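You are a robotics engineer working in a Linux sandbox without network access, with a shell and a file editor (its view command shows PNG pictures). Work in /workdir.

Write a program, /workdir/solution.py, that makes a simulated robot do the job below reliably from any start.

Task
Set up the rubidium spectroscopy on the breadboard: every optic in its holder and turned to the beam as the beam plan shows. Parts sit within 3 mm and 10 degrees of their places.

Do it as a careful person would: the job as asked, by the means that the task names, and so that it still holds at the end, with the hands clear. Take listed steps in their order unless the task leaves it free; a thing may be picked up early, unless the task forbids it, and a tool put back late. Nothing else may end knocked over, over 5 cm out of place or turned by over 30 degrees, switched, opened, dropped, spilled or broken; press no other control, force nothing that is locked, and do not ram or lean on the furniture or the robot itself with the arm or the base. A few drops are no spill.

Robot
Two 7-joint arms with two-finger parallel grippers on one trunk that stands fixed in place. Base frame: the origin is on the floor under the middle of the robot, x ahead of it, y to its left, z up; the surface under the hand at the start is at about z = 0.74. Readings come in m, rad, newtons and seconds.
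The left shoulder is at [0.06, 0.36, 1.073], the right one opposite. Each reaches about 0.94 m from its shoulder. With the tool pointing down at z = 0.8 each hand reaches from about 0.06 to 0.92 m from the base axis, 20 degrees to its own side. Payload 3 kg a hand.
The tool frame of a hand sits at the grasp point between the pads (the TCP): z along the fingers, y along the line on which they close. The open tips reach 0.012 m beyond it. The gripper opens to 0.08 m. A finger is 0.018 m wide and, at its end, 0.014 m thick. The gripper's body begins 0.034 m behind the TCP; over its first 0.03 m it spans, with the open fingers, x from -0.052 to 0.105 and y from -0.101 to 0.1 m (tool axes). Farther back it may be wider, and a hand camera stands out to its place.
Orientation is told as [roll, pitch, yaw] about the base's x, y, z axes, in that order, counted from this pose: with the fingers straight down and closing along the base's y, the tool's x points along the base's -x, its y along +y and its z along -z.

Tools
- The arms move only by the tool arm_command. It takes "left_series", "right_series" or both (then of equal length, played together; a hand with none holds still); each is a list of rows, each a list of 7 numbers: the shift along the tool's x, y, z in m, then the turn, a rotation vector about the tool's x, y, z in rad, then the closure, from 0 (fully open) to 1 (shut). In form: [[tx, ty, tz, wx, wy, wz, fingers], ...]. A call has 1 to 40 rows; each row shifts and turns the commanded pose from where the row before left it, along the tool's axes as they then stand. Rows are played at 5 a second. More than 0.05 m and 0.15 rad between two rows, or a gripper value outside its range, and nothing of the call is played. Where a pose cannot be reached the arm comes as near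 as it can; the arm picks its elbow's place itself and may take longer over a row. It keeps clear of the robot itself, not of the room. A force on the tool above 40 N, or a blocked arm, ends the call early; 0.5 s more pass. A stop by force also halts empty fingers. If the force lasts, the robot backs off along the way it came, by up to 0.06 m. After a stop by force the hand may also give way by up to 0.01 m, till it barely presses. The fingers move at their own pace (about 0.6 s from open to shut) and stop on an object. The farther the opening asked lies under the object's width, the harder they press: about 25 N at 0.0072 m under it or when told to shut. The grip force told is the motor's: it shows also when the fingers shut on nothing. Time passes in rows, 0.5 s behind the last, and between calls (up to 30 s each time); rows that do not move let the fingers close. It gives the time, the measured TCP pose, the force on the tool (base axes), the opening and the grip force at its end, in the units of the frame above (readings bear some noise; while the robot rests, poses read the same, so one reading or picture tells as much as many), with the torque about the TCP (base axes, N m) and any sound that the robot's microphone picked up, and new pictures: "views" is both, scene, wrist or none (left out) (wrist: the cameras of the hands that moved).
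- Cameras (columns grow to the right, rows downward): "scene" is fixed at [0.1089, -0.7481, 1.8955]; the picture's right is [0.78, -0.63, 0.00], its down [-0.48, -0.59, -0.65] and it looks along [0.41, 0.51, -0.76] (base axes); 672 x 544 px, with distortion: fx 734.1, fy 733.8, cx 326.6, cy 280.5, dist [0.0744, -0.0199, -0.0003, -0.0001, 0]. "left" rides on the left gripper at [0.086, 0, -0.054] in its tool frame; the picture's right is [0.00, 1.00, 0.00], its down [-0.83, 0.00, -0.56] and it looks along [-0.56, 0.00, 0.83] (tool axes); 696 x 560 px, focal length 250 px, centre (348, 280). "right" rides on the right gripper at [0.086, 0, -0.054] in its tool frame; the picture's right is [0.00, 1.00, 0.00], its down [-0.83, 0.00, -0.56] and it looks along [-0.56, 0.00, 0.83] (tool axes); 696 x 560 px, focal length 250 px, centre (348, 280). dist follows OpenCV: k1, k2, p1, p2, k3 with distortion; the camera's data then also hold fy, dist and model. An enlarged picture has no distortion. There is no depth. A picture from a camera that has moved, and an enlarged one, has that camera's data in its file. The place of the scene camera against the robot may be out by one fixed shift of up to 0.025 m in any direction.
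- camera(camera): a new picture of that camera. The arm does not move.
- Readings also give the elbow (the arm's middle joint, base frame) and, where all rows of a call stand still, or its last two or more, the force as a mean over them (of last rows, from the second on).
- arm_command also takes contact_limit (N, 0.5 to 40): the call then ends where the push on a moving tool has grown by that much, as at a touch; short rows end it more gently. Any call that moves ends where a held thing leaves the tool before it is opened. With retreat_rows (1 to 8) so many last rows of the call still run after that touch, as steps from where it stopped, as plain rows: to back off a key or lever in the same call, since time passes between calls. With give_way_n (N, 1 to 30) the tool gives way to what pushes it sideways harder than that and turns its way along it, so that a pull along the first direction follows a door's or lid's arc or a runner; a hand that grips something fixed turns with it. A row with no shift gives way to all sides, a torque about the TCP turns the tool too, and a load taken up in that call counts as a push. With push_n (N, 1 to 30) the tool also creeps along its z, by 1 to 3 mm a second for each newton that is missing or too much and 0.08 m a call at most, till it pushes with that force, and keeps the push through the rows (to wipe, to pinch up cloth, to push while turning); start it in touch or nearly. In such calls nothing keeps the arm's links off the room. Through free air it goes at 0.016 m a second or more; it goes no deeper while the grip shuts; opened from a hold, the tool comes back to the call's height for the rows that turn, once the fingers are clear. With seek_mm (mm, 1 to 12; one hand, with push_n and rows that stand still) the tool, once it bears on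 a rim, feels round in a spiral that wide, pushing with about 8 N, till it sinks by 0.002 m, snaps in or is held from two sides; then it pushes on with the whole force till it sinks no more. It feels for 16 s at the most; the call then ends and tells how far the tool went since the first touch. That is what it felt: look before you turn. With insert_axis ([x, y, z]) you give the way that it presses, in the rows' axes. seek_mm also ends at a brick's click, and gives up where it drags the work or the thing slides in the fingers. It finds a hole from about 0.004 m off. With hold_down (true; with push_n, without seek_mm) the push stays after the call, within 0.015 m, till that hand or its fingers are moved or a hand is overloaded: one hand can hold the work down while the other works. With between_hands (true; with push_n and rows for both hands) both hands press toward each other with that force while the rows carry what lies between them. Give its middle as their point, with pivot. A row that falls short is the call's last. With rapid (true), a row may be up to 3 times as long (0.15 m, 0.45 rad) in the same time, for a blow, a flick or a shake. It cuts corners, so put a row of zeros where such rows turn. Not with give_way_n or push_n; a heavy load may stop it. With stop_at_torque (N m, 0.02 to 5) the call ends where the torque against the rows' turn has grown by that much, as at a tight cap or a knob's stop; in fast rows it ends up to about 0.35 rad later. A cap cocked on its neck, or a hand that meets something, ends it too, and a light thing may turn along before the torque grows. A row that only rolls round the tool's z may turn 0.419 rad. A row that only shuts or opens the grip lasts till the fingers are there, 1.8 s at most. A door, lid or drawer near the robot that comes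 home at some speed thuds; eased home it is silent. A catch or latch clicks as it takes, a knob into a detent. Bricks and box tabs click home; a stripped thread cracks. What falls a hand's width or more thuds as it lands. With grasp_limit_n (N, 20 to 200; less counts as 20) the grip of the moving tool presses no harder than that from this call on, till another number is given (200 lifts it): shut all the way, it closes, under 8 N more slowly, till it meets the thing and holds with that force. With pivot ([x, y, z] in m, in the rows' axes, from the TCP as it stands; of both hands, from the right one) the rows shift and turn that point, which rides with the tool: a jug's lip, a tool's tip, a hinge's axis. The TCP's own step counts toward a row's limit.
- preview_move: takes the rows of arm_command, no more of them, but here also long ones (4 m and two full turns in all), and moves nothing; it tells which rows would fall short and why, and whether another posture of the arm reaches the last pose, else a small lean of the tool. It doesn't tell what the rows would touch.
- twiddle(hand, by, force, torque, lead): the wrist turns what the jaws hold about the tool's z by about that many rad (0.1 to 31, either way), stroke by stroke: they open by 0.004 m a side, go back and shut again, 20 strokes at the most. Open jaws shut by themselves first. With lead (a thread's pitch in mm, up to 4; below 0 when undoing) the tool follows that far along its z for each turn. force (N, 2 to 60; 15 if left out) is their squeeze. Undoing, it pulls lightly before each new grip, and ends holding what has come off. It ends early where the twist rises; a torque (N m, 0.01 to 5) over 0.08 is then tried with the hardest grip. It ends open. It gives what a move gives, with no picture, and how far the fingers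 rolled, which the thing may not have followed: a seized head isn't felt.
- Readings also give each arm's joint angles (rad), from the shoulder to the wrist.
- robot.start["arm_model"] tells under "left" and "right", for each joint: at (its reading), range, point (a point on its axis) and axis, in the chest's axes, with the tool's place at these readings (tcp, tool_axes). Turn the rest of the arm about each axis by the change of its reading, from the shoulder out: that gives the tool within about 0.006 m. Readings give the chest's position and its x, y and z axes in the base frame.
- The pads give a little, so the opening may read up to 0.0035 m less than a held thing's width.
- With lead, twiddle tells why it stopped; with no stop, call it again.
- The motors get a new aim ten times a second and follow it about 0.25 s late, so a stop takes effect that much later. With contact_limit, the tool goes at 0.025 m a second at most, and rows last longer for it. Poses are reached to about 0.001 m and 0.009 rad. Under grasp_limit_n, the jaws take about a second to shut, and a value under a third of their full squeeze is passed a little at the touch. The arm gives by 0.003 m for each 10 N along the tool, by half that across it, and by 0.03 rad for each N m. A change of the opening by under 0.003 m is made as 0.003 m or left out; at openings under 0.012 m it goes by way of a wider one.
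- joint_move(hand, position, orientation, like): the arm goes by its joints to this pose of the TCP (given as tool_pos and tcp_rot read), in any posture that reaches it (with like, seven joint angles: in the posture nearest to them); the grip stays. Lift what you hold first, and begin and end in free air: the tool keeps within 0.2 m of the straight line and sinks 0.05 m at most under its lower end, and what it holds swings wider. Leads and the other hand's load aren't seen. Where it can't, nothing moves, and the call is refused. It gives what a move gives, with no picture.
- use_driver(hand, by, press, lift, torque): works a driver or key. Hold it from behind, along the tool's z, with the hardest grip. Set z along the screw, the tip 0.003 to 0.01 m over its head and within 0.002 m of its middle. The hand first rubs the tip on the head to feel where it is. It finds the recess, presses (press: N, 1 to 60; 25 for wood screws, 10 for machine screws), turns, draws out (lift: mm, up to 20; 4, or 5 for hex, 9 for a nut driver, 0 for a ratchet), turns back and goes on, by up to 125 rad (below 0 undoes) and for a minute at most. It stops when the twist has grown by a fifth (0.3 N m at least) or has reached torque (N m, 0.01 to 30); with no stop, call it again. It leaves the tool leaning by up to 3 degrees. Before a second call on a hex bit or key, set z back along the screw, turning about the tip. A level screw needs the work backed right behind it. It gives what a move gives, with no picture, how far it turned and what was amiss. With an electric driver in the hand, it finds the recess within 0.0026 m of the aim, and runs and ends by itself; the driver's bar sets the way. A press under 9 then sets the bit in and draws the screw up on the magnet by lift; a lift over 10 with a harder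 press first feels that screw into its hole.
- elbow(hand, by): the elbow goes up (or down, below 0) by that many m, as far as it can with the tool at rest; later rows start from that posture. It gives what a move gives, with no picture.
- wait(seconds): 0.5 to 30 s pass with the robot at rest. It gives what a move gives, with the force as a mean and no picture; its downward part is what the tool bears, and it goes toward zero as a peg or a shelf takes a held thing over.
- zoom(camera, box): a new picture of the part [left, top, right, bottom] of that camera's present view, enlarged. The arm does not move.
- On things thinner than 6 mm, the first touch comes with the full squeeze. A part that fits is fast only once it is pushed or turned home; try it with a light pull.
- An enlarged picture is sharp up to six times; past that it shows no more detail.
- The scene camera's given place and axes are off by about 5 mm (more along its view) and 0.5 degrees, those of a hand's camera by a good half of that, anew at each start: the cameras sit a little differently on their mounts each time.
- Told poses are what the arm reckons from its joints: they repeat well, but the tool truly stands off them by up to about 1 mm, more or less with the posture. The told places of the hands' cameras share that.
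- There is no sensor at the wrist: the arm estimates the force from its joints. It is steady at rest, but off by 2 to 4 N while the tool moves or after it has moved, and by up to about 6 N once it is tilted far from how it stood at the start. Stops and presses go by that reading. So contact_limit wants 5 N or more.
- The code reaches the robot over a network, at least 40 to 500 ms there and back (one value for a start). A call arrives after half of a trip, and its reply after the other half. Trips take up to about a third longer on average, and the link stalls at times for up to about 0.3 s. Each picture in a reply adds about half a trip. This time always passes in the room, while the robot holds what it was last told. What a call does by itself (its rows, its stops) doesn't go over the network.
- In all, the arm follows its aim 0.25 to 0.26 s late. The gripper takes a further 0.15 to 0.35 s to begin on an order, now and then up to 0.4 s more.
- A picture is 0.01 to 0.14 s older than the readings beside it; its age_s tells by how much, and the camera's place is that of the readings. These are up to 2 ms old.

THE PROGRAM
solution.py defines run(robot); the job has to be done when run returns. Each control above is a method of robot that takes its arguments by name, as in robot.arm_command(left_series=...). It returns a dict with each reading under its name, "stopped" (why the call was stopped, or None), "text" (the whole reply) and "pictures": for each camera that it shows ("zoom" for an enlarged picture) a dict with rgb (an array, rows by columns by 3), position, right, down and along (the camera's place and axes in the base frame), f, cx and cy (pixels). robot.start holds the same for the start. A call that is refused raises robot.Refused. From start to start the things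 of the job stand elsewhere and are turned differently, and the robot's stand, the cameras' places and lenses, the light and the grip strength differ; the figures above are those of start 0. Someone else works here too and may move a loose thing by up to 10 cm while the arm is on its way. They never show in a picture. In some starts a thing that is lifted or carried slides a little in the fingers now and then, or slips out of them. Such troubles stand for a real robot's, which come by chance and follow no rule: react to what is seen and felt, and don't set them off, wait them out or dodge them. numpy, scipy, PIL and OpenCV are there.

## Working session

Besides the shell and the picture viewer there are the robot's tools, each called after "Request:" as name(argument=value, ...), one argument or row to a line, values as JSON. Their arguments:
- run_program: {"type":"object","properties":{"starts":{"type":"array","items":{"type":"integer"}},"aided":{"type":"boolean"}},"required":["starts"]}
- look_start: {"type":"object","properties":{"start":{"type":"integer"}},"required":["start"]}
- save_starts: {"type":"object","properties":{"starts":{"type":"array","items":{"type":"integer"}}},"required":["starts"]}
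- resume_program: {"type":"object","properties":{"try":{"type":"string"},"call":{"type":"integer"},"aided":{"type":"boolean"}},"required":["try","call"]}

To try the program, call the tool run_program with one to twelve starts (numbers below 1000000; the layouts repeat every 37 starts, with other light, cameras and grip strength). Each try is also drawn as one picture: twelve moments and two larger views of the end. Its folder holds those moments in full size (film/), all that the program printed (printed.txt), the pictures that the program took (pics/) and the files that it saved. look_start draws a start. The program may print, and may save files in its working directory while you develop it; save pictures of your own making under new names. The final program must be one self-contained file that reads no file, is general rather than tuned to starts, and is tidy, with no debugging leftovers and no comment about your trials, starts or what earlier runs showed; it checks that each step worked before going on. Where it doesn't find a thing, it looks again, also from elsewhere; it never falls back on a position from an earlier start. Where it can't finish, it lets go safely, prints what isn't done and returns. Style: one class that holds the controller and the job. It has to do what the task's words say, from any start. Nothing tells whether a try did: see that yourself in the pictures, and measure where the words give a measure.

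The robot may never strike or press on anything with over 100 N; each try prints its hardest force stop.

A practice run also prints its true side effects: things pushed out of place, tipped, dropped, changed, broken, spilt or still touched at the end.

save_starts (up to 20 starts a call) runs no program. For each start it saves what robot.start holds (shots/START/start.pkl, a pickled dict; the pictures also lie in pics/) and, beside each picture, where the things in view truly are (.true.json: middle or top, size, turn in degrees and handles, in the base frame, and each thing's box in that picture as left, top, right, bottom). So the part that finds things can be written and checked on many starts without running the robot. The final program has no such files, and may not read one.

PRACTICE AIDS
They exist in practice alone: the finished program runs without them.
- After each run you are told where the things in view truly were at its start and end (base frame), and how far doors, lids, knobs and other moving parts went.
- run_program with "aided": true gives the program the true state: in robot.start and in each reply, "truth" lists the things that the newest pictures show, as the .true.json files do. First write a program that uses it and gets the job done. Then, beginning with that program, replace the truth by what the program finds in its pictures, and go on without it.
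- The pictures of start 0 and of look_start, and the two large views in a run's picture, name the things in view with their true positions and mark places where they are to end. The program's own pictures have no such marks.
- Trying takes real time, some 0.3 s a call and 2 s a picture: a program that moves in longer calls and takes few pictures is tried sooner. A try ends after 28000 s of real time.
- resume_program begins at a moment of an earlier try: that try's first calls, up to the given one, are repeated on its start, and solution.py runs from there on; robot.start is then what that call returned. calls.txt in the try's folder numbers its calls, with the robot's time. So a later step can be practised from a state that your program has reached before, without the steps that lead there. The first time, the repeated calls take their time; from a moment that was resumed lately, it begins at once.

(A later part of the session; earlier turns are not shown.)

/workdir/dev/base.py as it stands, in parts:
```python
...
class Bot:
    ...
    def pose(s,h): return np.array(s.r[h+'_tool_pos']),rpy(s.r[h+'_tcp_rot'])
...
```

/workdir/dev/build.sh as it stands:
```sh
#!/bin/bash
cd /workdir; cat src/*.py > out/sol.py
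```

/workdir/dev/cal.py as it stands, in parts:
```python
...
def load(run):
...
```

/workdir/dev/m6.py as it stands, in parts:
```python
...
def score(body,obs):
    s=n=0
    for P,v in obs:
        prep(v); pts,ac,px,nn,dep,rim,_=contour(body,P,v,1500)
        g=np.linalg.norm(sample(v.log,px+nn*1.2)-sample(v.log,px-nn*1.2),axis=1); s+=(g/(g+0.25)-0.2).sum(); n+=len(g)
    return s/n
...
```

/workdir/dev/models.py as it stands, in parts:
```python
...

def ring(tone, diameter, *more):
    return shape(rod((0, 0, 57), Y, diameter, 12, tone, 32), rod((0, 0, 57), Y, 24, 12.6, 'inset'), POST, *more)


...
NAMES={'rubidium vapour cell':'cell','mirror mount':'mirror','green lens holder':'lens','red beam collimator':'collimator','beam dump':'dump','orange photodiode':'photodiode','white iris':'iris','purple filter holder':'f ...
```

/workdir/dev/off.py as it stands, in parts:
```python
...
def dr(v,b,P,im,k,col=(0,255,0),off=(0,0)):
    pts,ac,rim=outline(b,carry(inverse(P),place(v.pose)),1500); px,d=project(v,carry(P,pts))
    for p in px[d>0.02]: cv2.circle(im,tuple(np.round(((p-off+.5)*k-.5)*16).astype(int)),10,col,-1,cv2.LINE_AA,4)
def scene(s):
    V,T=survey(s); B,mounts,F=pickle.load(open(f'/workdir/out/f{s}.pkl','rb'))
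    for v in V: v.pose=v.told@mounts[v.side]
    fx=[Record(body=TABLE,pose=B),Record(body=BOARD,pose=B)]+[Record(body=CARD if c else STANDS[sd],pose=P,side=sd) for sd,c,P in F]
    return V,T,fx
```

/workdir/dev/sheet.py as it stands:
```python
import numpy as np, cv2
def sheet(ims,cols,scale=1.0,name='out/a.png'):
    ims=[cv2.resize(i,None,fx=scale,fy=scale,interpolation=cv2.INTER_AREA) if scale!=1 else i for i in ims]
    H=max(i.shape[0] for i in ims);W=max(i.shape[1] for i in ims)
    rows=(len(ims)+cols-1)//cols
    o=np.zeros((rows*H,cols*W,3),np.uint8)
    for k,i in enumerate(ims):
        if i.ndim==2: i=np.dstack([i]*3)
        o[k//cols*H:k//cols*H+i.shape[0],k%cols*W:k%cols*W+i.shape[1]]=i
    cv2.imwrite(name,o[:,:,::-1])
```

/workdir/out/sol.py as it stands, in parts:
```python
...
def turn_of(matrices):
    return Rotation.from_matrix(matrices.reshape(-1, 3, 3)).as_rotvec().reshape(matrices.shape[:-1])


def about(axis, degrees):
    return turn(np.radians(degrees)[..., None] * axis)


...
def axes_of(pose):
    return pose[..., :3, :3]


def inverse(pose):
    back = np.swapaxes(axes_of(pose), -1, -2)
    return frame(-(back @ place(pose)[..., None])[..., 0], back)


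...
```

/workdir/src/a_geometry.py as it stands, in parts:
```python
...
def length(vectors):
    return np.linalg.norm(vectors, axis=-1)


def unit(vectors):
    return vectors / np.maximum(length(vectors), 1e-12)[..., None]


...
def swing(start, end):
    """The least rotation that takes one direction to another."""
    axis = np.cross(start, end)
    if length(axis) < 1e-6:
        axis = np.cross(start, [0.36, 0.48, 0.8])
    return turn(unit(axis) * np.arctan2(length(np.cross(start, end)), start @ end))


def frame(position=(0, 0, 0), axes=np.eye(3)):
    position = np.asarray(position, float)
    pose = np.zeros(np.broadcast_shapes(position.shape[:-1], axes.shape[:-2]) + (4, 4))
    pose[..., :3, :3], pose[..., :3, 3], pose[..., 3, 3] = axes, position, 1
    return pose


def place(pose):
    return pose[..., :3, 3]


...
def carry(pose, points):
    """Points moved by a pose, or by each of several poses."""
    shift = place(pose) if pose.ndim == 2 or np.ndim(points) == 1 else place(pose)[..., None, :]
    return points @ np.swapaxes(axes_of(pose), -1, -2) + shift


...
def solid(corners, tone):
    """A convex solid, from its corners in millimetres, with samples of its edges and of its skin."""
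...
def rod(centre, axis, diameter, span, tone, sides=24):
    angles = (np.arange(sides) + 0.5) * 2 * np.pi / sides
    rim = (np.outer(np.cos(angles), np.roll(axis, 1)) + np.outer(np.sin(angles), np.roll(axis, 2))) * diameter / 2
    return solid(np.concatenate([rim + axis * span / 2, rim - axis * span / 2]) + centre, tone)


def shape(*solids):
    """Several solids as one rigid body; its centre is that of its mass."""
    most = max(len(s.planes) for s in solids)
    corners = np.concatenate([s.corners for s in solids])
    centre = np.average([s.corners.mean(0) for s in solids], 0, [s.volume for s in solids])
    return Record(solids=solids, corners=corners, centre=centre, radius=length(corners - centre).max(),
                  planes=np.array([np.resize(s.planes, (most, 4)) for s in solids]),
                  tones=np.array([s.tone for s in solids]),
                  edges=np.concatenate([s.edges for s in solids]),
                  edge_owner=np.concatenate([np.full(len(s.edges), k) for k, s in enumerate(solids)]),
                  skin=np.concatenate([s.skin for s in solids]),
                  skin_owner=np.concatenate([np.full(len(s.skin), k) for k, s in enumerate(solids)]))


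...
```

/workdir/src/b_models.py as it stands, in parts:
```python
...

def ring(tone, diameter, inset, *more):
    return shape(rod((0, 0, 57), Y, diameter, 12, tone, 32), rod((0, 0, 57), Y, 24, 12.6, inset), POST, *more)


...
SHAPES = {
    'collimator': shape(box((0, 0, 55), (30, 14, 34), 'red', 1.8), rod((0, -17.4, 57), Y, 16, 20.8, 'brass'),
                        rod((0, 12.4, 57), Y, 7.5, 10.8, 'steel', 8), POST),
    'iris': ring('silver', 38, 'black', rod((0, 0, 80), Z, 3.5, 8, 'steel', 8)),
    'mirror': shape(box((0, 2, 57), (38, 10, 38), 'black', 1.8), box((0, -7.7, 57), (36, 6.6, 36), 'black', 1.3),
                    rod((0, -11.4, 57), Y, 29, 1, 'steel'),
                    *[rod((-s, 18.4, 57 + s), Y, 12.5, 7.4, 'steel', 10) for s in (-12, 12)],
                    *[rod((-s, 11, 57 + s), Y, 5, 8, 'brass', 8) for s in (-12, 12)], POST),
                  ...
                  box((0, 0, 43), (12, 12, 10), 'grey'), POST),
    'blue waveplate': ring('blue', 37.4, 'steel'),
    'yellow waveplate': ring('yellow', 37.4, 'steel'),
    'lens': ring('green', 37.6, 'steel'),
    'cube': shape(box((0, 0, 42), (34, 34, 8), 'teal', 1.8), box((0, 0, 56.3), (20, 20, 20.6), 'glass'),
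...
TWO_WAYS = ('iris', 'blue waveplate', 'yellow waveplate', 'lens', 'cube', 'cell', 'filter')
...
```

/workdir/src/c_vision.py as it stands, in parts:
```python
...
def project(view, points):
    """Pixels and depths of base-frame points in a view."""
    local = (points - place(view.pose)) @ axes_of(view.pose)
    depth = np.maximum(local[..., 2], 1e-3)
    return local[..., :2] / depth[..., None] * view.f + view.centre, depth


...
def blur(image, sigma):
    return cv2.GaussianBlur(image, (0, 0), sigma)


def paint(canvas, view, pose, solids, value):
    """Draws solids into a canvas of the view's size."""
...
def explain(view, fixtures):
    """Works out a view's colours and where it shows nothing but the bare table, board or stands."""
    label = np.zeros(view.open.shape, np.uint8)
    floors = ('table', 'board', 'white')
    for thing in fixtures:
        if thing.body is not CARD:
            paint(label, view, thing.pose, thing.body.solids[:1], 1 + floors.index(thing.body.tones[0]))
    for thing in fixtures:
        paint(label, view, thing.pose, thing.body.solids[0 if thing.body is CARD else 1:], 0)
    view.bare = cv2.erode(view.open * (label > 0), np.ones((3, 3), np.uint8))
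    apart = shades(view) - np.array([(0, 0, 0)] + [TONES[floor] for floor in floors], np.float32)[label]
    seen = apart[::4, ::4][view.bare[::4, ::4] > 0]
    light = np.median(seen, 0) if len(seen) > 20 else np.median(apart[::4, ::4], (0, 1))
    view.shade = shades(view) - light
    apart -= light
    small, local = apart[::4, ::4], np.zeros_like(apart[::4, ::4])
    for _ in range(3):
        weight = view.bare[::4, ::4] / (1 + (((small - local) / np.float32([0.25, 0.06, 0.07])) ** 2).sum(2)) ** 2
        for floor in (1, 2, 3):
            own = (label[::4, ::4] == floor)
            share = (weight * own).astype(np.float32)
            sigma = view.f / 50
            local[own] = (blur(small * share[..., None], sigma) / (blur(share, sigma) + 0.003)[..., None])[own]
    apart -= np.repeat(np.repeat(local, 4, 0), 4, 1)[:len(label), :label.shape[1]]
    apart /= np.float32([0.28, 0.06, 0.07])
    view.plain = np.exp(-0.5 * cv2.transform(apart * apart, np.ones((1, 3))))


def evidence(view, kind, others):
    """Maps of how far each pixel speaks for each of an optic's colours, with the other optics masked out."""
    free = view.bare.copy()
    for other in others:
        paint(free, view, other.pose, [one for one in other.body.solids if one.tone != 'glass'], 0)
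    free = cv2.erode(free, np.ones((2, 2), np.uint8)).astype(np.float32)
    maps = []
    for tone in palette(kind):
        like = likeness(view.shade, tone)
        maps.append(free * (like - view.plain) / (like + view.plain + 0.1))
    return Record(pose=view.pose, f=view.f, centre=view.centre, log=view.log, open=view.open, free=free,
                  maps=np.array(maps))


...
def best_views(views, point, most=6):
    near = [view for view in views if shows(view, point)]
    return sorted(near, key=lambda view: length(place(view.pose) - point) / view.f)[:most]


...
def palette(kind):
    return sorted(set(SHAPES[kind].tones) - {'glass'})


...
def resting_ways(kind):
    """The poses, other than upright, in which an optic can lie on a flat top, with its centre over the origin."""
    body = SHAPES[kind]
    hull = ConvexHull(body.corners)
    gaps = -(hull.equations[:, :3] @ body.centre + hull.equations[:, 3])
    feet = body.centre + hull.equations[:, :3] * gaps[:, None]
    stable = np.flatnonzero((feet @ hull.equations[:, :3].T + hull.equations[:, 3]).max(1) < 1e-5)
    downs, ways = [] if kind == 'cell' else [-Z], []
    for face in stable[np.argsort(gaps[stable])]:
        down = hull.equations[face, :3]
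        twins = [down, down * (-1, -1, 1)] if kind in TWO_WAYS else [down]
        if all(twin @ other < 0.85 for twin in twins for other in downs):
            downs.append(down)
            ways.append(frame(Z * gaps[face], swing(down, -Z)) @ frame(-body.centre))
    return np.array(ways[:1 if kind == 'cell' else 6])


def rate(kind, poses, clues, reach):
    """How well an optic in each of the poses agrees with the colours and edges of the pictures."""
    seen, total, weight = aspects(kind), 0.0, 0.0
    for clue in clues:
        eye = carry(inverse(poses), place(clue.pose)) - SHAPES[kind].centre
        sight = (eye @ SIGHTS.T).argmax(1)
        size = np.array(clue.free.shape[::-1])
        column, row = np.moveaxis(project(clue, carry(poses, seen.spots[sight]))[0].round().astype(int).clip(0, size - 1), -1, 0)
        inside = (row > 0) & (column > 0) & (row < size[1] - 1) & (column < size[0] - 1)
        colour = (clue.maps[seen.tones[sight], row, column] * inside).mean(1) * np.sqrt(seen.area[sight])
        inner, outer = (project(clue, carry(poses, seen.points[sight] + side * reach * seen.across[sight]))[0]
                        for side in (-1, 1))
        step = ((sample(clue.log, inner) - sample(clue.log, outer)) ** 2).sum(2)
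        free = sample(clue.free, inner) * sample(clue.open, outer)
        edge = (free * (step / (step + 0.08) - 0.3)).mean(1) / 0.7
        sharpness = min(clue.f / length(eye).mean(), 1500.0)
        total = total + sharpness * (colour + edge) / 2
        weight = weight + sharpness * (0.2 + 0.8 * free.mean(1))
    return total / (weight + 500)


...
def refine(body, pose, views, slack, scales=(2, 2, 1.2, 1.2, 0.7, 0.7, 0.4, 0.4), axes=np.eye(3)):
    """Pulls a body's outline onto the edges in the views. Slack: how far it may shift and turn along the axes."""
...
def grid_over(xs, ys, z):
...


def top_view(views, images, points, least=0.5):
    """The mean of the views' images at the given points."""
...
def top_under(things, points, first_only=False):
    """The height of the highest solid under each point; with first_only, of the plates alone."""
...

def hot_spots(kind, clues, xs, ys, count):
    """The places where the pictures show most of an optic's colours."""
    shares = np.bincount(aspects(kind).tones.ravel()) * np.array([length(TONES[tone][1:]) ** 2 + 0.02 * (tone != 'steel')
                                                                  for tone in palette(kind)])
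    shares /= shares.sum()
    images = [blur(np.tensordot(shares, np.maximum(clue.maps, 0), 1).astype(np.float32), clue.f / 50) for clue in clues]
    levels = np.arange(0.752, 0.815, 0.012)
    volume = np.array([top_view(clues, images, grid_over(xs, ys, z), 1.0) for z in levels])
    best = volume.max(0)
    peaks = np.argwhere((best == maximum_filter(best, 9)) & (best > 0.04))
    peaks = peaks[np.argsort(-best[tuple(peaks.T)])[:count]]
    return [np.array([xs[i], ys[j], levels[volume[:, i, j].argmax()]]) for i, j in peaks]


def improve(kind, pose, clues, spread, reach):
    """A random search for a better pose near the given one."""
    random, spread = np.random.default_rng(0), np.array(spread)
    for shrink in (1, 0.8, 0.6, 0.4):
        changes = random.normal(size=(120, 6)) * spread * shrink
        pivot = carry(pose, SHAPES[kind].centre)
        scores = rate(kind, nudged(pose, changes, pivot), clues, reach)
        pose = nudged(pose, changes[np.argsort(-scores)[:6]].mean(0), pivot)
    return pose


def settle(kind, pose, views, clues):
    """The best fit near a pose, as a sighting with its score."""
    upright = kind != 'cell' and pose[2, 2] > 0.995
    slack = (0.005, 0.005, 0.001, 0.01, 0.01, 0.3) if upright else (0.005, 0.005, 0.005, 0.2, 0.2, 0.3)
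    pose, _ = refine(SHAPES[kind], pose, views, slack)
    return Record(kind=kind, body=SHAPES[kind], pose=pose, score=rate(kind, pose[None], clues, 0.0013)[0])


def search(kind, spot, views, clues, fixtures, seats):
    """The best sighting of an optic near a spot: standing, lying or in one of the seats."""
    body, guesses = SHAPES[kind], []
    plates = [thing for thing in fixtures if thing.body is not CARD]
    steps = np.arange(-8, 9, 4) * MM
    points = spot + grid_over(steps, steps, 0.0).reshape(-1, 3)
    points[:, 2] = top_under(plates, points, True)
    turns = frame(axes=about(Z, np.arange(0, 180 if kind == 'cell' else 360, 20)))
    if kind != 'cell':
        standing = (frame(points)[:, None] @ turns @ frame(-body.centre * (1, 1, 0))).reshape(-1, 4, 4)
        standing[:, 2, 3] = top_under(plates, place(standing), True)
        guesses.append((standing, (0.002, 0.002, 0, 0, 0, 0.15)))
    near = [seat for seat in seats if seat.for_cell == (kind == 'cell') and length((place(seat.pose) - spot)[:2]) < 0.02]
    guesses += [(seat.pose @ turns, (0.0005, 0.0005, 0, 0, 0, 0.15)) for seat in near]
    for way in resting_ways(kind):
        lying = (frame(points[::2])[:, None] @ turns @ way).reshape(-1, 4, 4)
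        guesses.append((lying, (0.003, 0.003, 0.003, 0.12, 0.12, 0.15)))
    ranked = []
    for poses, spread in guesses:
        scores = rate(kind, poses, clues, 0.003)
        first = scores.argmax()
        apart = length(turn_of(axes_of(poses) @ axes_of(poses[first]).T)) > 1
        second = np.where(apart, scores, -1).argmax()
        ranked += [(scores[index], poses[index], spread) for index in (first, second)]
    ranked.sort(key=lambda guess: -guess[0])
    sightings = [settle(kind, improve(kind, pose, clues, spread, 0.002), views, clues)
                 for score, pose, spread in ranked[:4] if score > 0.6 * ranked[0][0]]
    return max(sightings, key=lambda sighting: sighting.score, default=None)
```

View /workdir/out/a.png

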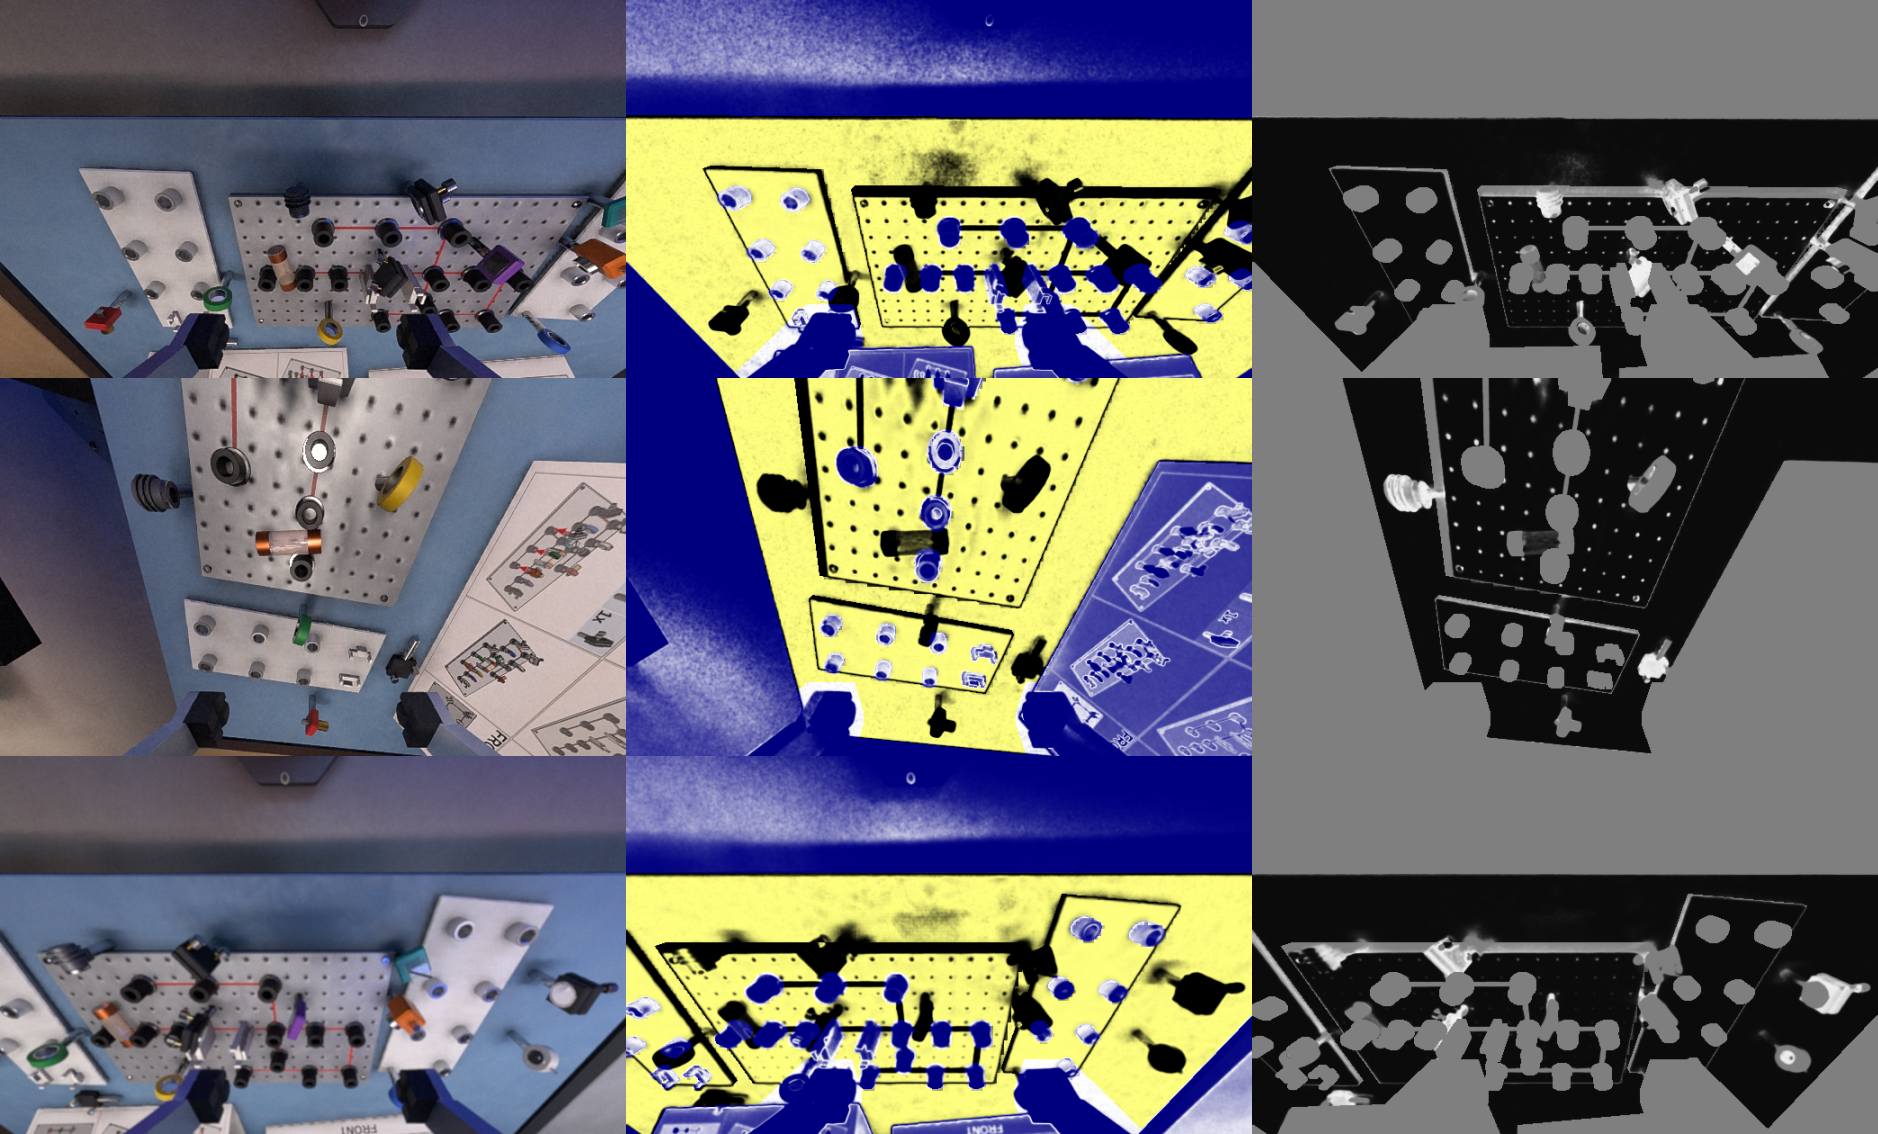

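```bash
cd /workdir && python - <<'E'
s=open('src/c_vision.py').read()
s=s.replace("""            paint(label, view, thing.pose, thing.body.solids[:1], 1 + floors.index(thing.body.tones[0]))
""","""            plate = thing.body.solids[0]
            paint(label, view, thing.pose, [plate], 0)
            paint(label, view, thing.pose @ frame(Z * plate.corners[:, 2].max()) @ np.diag([1, 1, 0, 1]), [plate],
                  1 + floors.index(plate.tone))
""")
s=s.replace("""with its centre over the origin.""","""with its head over the origin.""")
s=s.replace("""            ways.append(frame(Z * gaps[face], swing(down, -Z)) @ frame(-body.centre))
""","""            ways.append(frame(Z * (gaps[face] - down @ (body.head - body.centre)), swing(down, -Z)) @ frame(-body.head))
""")
s=s.replace("np.arange(0, 180 if kind == 'cell' else 360, 20)","np.arange(0, 360, 20)")
s=s.replace("frame(-body.centre * (1, 1, 0))","frame(-body.head * (1, 1, 0))")
s=s.replace("""    pose, _ = refine(SHAPES[kind], pose, views, slack)
""","""    pose = unrolled(kind, refine(SHAPES[kind], pose, views, slack)[0])
""")
s=s.replace('''def settle(''','''def unrolled(kind, pose):
    """The pose itself; for the cell, whose roll means nothing, the pose with its z on top."""
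    if kind != 'cell':
        return pose
    side = unit(np.cross(Z, pose[:3, 0]))
    return frame(place(pose), np.c_[pose[:3, 0], side, np.cross(pose[:3, 0], side)])


def settle(''')
s=s.replace("length((place(seat.pose) - spot)[:2]) < 0.02]","length((place(seat.pose) - spot)[:2]) < 0.015 + length(body.head[:2])]")
open('src/c_vision.py','w').write(s)
s=open('src/a_geometry.py').read()
s=s.replace('''its centre is that of its mass."""''','''centre is that of its mass, head that of its first solid."""''')
s=s.replace("""centre=centre, radius=""","""centre=centre, head=solids[0].corners.mean(0),
                  radius=""")
open('src/a_geometry.py','w').write(s)
s=open('src/b_models.py').read()
s=s.replace("""def ring(tone, diameter, inset, *more):""","""def ring(tone, diameter, *more):""").replace("12.6, inset)","12.6, 'steel')").replace(", 'steel'),\n    'yellow","),\n    'yellow").replace("37.4, 'steel')","37.4)").replace("37.6, 'steel')","37.6)")
s=s.replace("ring('silver', 38, 'black', rod(","ring('silver', 38, rod((0, 0, 57), Y, 9, 13, 'black', 12), rod(")
open('src/b_models.py','w').write(s)
E
cat > dev/t5.py <<'E'
from off import *
ORDER=['collimator','photodiode','yellow waveplate','lens','cube','filter','blue waveplate','cell','mirror','dump','iris']
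def tc(t): return np.array(t['centre'])
def err(r,T):
    k=r.kind; cs=r.body.corners[r.body.corners[:,2]<(0.077 if k=='iris' else 1)]
    c=carry(r.pose,(cs.min(0)+cs.max(0))/2); t=min([t for t in T if NAMES.get(t['name'])==k],key=lambda t:length(c-tc(t)))
    yaw=np.degrees(np.arctan2(r.pose[1,0],r.pose[0,0]))-t['yaw']; m=180 if k in TWO_WAYS else 360
    return length(c-tc(t))*1e3,(yaw+m/2)%m-m/2,np.degrees(np.arccos(np.clip(r.pose[2,2],-1,1)))-t['tilt']
if __name__=='__main__':
  for s in map(int,sys.argv[1:]):
    V,T,fx=scene(s); t0=time.time()
    for v in V: explain(v,fx)
    B=fx[0].pose; xs=B[0,3]+np.arange(-.22,.34,.004); ys=B[1,3]+np.arange(-.62,.62,.004); found=[]; o=[]
    for k in ORDER:
        C=[evidence(v,k,found) for v in V]
        spots=hot_spots(k,C,xs,ys,{'mirror':8,'dump':4,'iris':4}.get(k,2)); res=[]
        for p in spots:
            W=best_views(V,p); r=search(k,p,W,best_views(C,p),fx,[])
            if r: res.append(r)
        res.sort(key=lambda r:-r.score); n=4 if k=='mirror' else 1; found+=res[:n]; q=k[:3]
        for r in res[:n]:
            e,y,tl=err(r,T); q+=f" {r.score*100:.0f}"+(f"[{e:.0f}mm {y:.0f}° {tl:.0f}°]" if e>3 or abs(y)>5 or abs(tl)>4 else '')
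        fl=[r.score for r in res[n:] if err(r,T)[0]>20]
        o.append(q+(f'/{max(fl)*100:.0f}' if fl else ''))
    print(s,' '.join(o),f't{time.time()-t0:.0f}',flush=True)
    pickle.dump([(f.kind,f.pose) for f in found],open(f'out/p{s}.pkl','wb'))
E
(OMP_NUM_THREADS=1 python dev/t5.py 0 1 2 3 4 5 > out/a.txt &  sleep 2; OMP_NUM_THREADS=1 python dev/t5.py 6 7 8 9 10 11 > out/b.txt; wait); cat out/a.txt out/b.txt
```

```text
0 col 53 pho 45/5 yel 59 len 47/29 cub 40 fil 48/16 blu 47/24 cel 59 mir 53 52 49 35/11 dum 45/4 iri 31/14 t17
1 col 31 pho 48/1 yel 43 len 52/24 cub 44/6 fil 41/18 blu 54/15 cel 53 mir 50 49 40 29[11mm 170° 0°]/8 dum 48/27 iri 14[277mm 86° 72°]/8 t14
2 col 53/14 pho 45/13 yel 51/21 len 60 cub 45 fil 53/30 blu 44/15 cel 51 mir 53 47 45 43/13 dum 43/21 iri 28[558mm -66° 171°]/6 t14
3 col 58 pho 53/11 yel 54 len 42/25 cub 45 fil 46/32 blu 50 cel 59[1mm -0° -14°] mir 54 51 47 32[16mm 178° 0°]/13 dum 48/25 iri 42/10 t17
4 col 57/12 pho 38/10 yel 36 len 47 cub 35/4 fil 33/15 blu 42/13 cel 54 mir 52 49 46 43/2 dum 45/17 iri 28/16 t15
5 col 62/10 pho 53/15 yel 53/5 len 45 cub 48/-3 fil 59/7 blu 64/18 cel 54[1mm -0° -15°] mir 56 54 54 54/-7 dum 41[281mm -74° 149°]/6 iri 33/23 t16
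6 col 53 pho 51/5 yel 46 len 42 cub 35 fil 42/27 blu 53/23 cel 58 mir 44 44 41 38/3 dum 51/10 iri 39/13 t17
7 col 43/15 pho 26[13mm -11° 0°]/4 yel 36/14 len 55/7 cub 57/10 fil 48 blu 51/15 cel 51 mir 54 51 50 45/9 dum 45/3 iri 12[158mm -80° 92°]/4 t19
8 col 51/0 pho 50/7 yel 58/7 len 45/11 cub 46 fil 48/5 blu 43/13 cel 44 mir 56 56 52 40/21 dum 48/27 iri 40/14 t16
9 col 58/13 pho 36/6 yel 38/11 len 43 cub 43/10 fil 29 blu 48/13 cel 50 mir 48 48 47 40/11 dum 56/5 iri 36/15 t12
10 col 46/7 pho 53/6 yel 34 len 45/25 cub 51/13 fil 53/32 blu 62/17 cel 48[0mm -0° -15°] mir 57 54 43 38/10 dum 33/22 iri 46/8 t16
11 col 42/4 pho 34/3 yel 40/27 len 54/29 cub 47/14 fil 43 blu 34/24 cel 45 mir 45 43 37 32/-0 dum 48/10 iri 33/12 t15
```

```bash
cd /workdir && cat > dev/t7.py <<'E'
from off import *
from t5 import err,tc
ims=[]
for s in map(int,sys.argv[1:]):
    V,T,fx=scene(s); F=[Record(kind=k,body=SHAPES[k],pose=P) for k,P in pickle.load(open(f'out/p{s}.pkl','rb'))]
    for f in F:
        e,y,tl=err(f,T)
        if e>4 or abs(y)>8:
            c=carry(f.pose,f.body.centre); t=min([t for t in T if NAMES.get(t['name'])==f.kind],key=lambda t:length(c-tc(t)))
            print(s,f.kind,t['centre'],t['yaw'],'rel',(tc(t)-place(fx[0].pose)).round(3),'found',c.round(3),len(best_views(V,tc(t),20)))
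            for p,n in ((tc(t),4),(c,2)):
                W=best_views(V,p)
                for i in range(n):
                    if i>=len(W): ims.append(np.zeros((300,300,3),np.uint8)); continue
                    v=W[i]; px=project(v,p)[0].round()-50
                    im=cv2.warpAffine(v.rgb,np.array([[3,0,-3*px[0]+1],[0,3,-3*px[1]+1]]),(300,300),flags=cv2.INTER_CUBIC); im=np.uint8(255*(im/255)**.7)
                    dr(v,f.body,f.pose,im,3,off=px); ims.append(im)
sheet(ims,6,1)
E
python dev/t7.py 1 2 3 5 7
```

```text
1 mirror [0.58, -0.234, 0.791] -22.0 rel [-0.006 -0.144  0.038] found [ 0.578 -0.239  0.804] 9
1 iris [0.624, -0.008, 0.791] 39.0 rel [0.038 0.082 0.038] found [ 0.464 -0.243  0.766] 9
2 iris [0.616, 0.041, 0.791] -173.0 rel [0.031 0.08  0.038] found [ 0.416 -0.478  0.772] 9
3 mirror [0.704, -0.162, 0.791] 66.0 rel [ 0.02  -0.072  0.038] found [ 0.714 -0.166  0.803] 10
5 dump [0.739, -0.398, 0.774] -140.0 rel [ 0.004 -0.458  0.021] found [ 0.754 -0.122  0.786] 6
7 photodiode [0.505, 0.258, 0.785] -7.0 rel [-0.13   0.198  0.032] found [0.506 0.262 0.807] 5
7 iris [0.603, 0.187, 0.791] 137.0 rel [-0.032  0.127  0.038] found [0.611 0.346 0.751] 9
```

View /workdir/out/a.png

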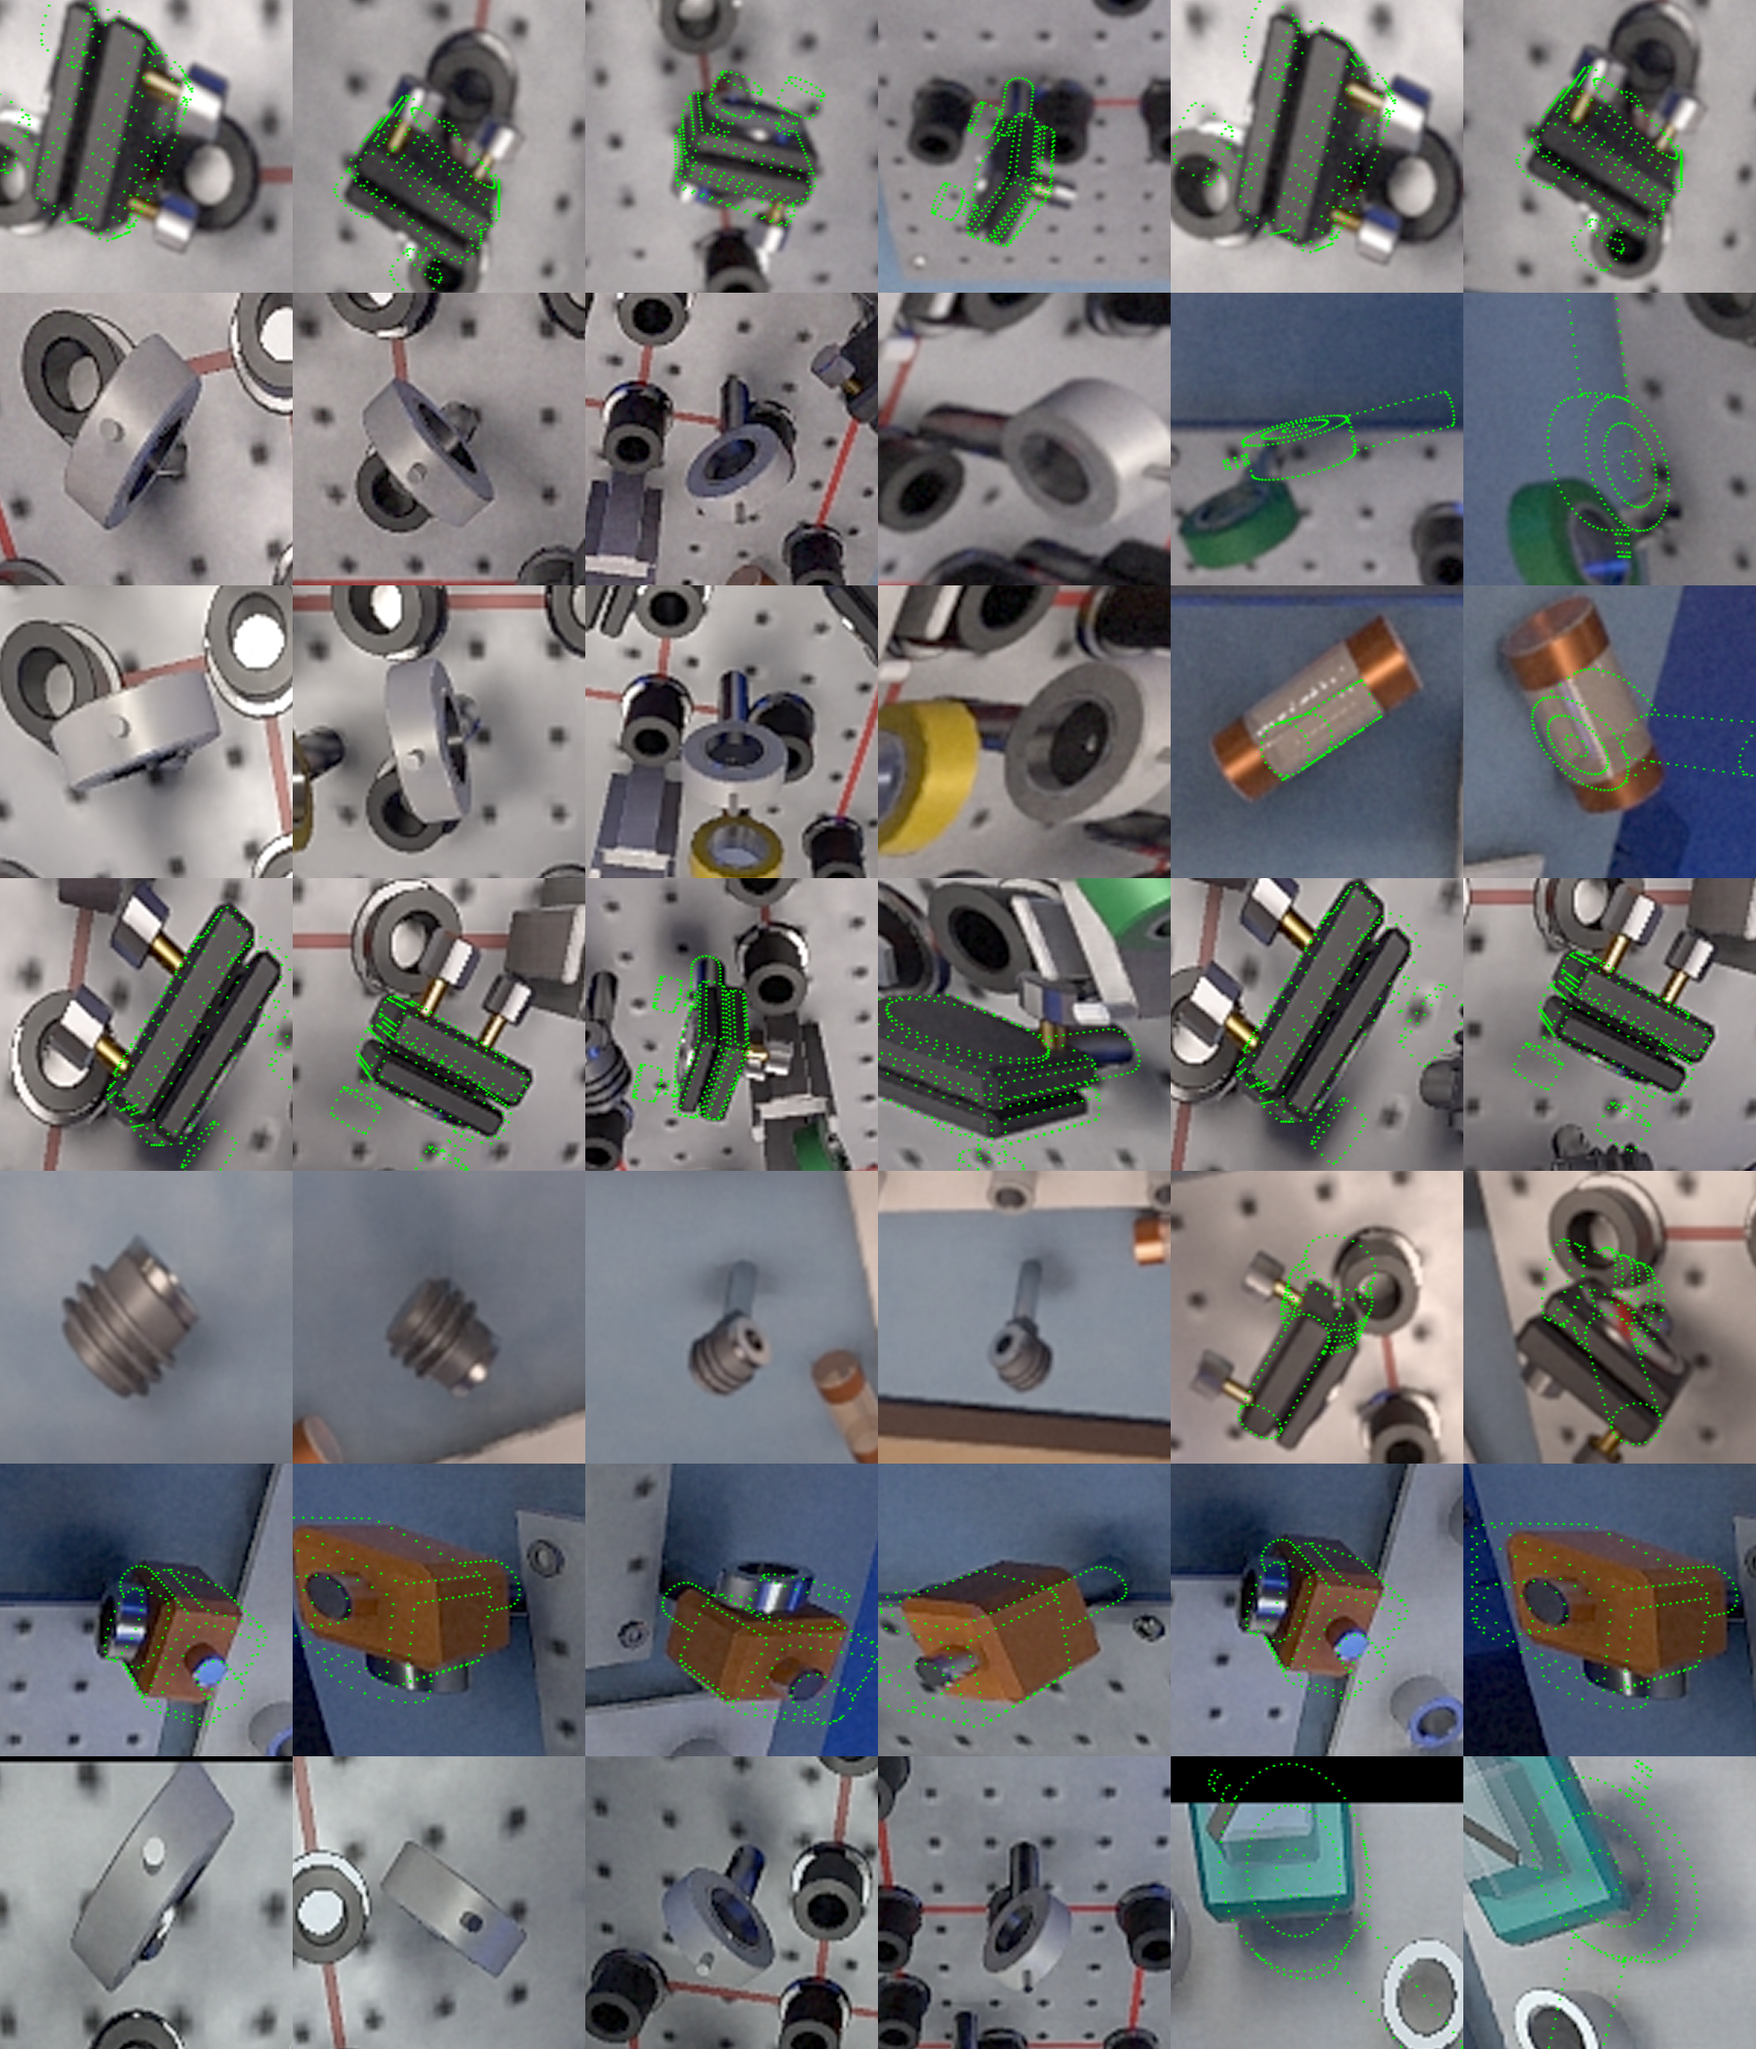

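```bash
cd /workdir && python - <<'E'
s=open('src/c_vision.py').read()
s=s.replace("paint(free, view, other.pose, [one for one in other.body.solids if one.tone != 'glass'], 0)","paint(free, view, other.pose, other.body.solids, 0)")
a=s.index('def hot_spots('); b=s.index('def improve(')
s=s[:a]+'''def peaks(score, count):
    found = np.argwhere((score == maximum_filter(score, 7)) & (score > 0.04))
    return found[np.argsort(-score[tuple(found.T)])[:count]]


def hot_spots(kind, clues, xs, ys, count):
    """The places where the pictures show most of an optic's head, or of a post if the head has no colour."""
    tone = 'steel' if kind == 'iris' else SHAPES[kind].tones[0]
    images = [blur(np.maximum(clue.maps[palette(kind).index(tone)], 0), clue.f / 70) for clue in clues]
    levels = np.arange(0.752, 0.815, 0.012)
    volume = np.array([top_view(clues, images, grid_over(xs, ys, z), 1.0) for z in levels])
    spots = [(xs[i], ys[j], levels[volume[:, i, j].argmax()]) for i, j in peaks(volume.max(0), count)]
    if kind == 'iris':
        spots += [(xs[i], ys[j], 0.8) for i, j in peaks(np.sort(volume, 0)[1:4].mean(0), count)]
    return np.array(spots).reshape(-1, 3)


'''+s[b:]
a=s.index('def search(')
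s=s[:a]+'''def sunk_in(body, pose, things):
    """The share of a body's skin that lies well inside other things, or under the table."""
    points = carry(pose, body.skin[::3, :3])
    inside = points[:, 2] < TABLE_TOP - 0.003
    for thing in things:
        if length(carry(thing.pose, thing.body.centre) - carry(pose, body.centre)) < body.radius + thing.body.radius:
            planes = thing.body.planes
            inside |= ((planes[..., :3] @ carry(inverse(thing.pose), points).T + planes[..., 3:]).max(1) < -0.002).any(0)
    return inside.mean()


def guesses_at(kind, spot, clues, plates, seats, steps):
    """The likeliest poses of an optic with its head near a spot: standing, lying or in one of the seats."""
    body, groups, found = SHAPES[kind], [], []
    points = spot + grid_over(steps, steps, 0.0).reshape(-1, 3)
    points[:, 2] = top_under(plates, points, True)
    turns = frame(axes=about(Z, np.arange(0, 360, 20)))
    for height in np.unique(points[:, 2].round(4)):
        level = np.c_[points[:, :2], np.full(len(points), height)]
        if kind != 'cell' and spot[2] > 0.77:
            groups.append((frame(level)[:, None] @ turns @ frame(-body.head * (1, 1, 0)), (0.002, 0.002, 0, 0, 0, 0.15)))
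    for seat in seats:
        if seat.for_cell == (kind == 'cell') and length((place(seat.pose) - spot)[:2]) < 0.015 + length(body.head[:2]):
            groups.append((seat.pose @ turns, (0.0005, 0.0005, 0, 0, 0, 0.15)))
    if spot[2] < 0.795:
        groups += [(frame(points[::2])[:, None] @ turns @ way, (0.003, 0.003, 0.003, 0.12, 0.12, 0.15))
                   for way in resting_ways(kind)]
    for poses, spread in groups:
        poses = poses.reshape(-1, 4, 4)
        scores = rate(kind, poses, clues, 0.003)
        apart = length(turn_of(axes_of(poses) @ axes_of(poses[scores.argmax()]).T)) > 1
        found += [Record(score=scores[index], pose=poses[index], spread=spread)
                  for index in (scores.argmax(), np.where(apart, scores, -1).argmax())]
    return found


def search(kind, spots, views, fixtures, others, seats):
    """The best sighting of an optic near any of the spots, or None. Spots may be a function of the clues."""
    body, plates = SHAPES[kind], [thing for thing in fixtures if thing.body is not CARD]
    clues = [evidence(view, kind, others) for view in views]
    best = Record(score=0.1, pose=None)
    spots, steps = spots(clues) if callable(spots) else spots, np.arange(-8, 9, 4) * MM
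    for tries in (8, 4):
        guesses = [guess for spot in spots if best_views(clues, spot)
                   for guess in guesses_at(kind, spot, best_views(clues, spot, 5), plates, seats, steps)]
        guesses.sort(key=lambda guess: -guess.score)
        for guess in guesses[:tries]:
            near = best_views(clues, carry(guess.pose, body.head))
            if guess.score > 0.5 * guesses[0].score and near:
                sighting = settle(kind, improve(kind, guess.pose, near, guess.spread, 0.002), near)
                sighting.score -= 2 * sunk_in(body, sighting.pose, [*fixtures, *others])
                best = max(best, sighting, key=lambda one: one.score)
        if best.pose is None:
            return None
        spots, steps = [carry(best.pose, body.head)], np.arange(-4, 5, 2) * MM
    return best
'''
s=s.replace("def settle(kind, pose, views, clues):","def settle(kind, pose, clues):").replace("refine(SHAPES[kind], pose, views, slack)[0])","refine(SHAPES[kind], pose, clues, slack)[0])")
s=s.replace("(0.2 + 0.8 * free.mean(1))","(0.3 + 0.7 * free.mean(1))")
open('src/c_vision.py','w').write(s)
s=open('dev/t5.py').read()
a=s.index("    for k in ORDER:"); b=s.index("    print(s,")
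s=s[:a]+'''    for k in ORDER:
        q=k[:3]
        for n in range(4 if k=='mirror' else 1):
            r=search(k,lambda C:hot_spots(k,C,xs,ys,{'mirror':5,'dump':8,'iris':10}.get(k,2)),V,fx,found,[])
            if not r: q+=' NONE'; continue
            found.append(r)
            e,y,tl=err(r,T); q+=f" {r.score*100:.0f}"+(f"[{e:.0f}mm {y:.0f}° {tl:.0f}°]" if e>3 or abs(y)>5 or (abs(tl)>4 and k!='cell') else '')
        o.append(q)
'''+s[b:]
open('dev/t5.py','w').write(s)
E
cat > dev/par.sh <<'E'
#!/bin/bash
# par.sh script : runs starts 0..11 on two cores
export OMP_NUM_THREADS=1 OPENBLAS_NUM_THREADS=1
python $1 0 1 2 3 4 5 > out/a.txt 2>&1 &
sleep 3; python $1 6 7 8 9 10 11 > out/b.txt 2>&1; wait; cat out/a.txt out/b.txt
E
chmod +x dev/par.sh; dev/par.sh dev/t5.py
```

```text
0 col 53 pho 48 yel 59 len 44 cub 39 fil 50 blu 46 cel 57 mir 53 50 47 37 dum 43 iri 31 t25
1 col 28 pho 47 yel 43 len 52 cub 44 fil 41 blu 53 cel 52 mir 49 47 39 40 dum 48 iri 39 t16
2 col 53 pho 43 yel 51 len 60 cub 45 fil 52 blu 46 cel 51 mir 51 46 44 41 dum 42 iri 34 t19
3 col 58 pho 53 yel 53 len 38 cub 45 fil 43 blu 50 cel 58 mir 54 51 46 52 dum 48 iri 41 t18
4 col 56 pho 38 yel 35 len 45 cub 34 fil 33 blu 42 cel 54 mir 50 45 51 42 dum 45 iri 28 t15
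5 col 61 pho 53 yel 49 len 43 cub 47 fil 57 blu 64 cel 53 mir 55 53 52 50 dum 40 iri 33 t17
6 col 48 pho 51 yel 45 len 41 cub 35 fil 42 blu 52 cel 57 mir 44 44 40 38 dum 51 iri 39 t23
7 col 41 pho 47 yel 31 len 54 cub 55 fil 48 blu 51 cel 51 mir 53 49 48 44 dum 43 iri 32 t20
8 col 51 pho 49 yel 58 len 45 cub 46 fil 48 blu 43 cel 44 mir 56 52 39 36 dum 47 iri 40 t19
9 col 56 pho 36 yel 38 len 43 cub 43 fil 27 blu 48 cel 50 mir 47 47 46 39 dum 55 iri 36 t16
10 col 45 pho 51 yel 32 len 44 cub 48 fil 52 blu 61 cel 47 mir 56 51 43 37 dum 31 iri 43 t17
11 col 42 pho 32 yel 39 len 53 cub 47 fil 43 blu 33 cel 44 mir 44 42 36 31 dum 48 iri 32 t14
```

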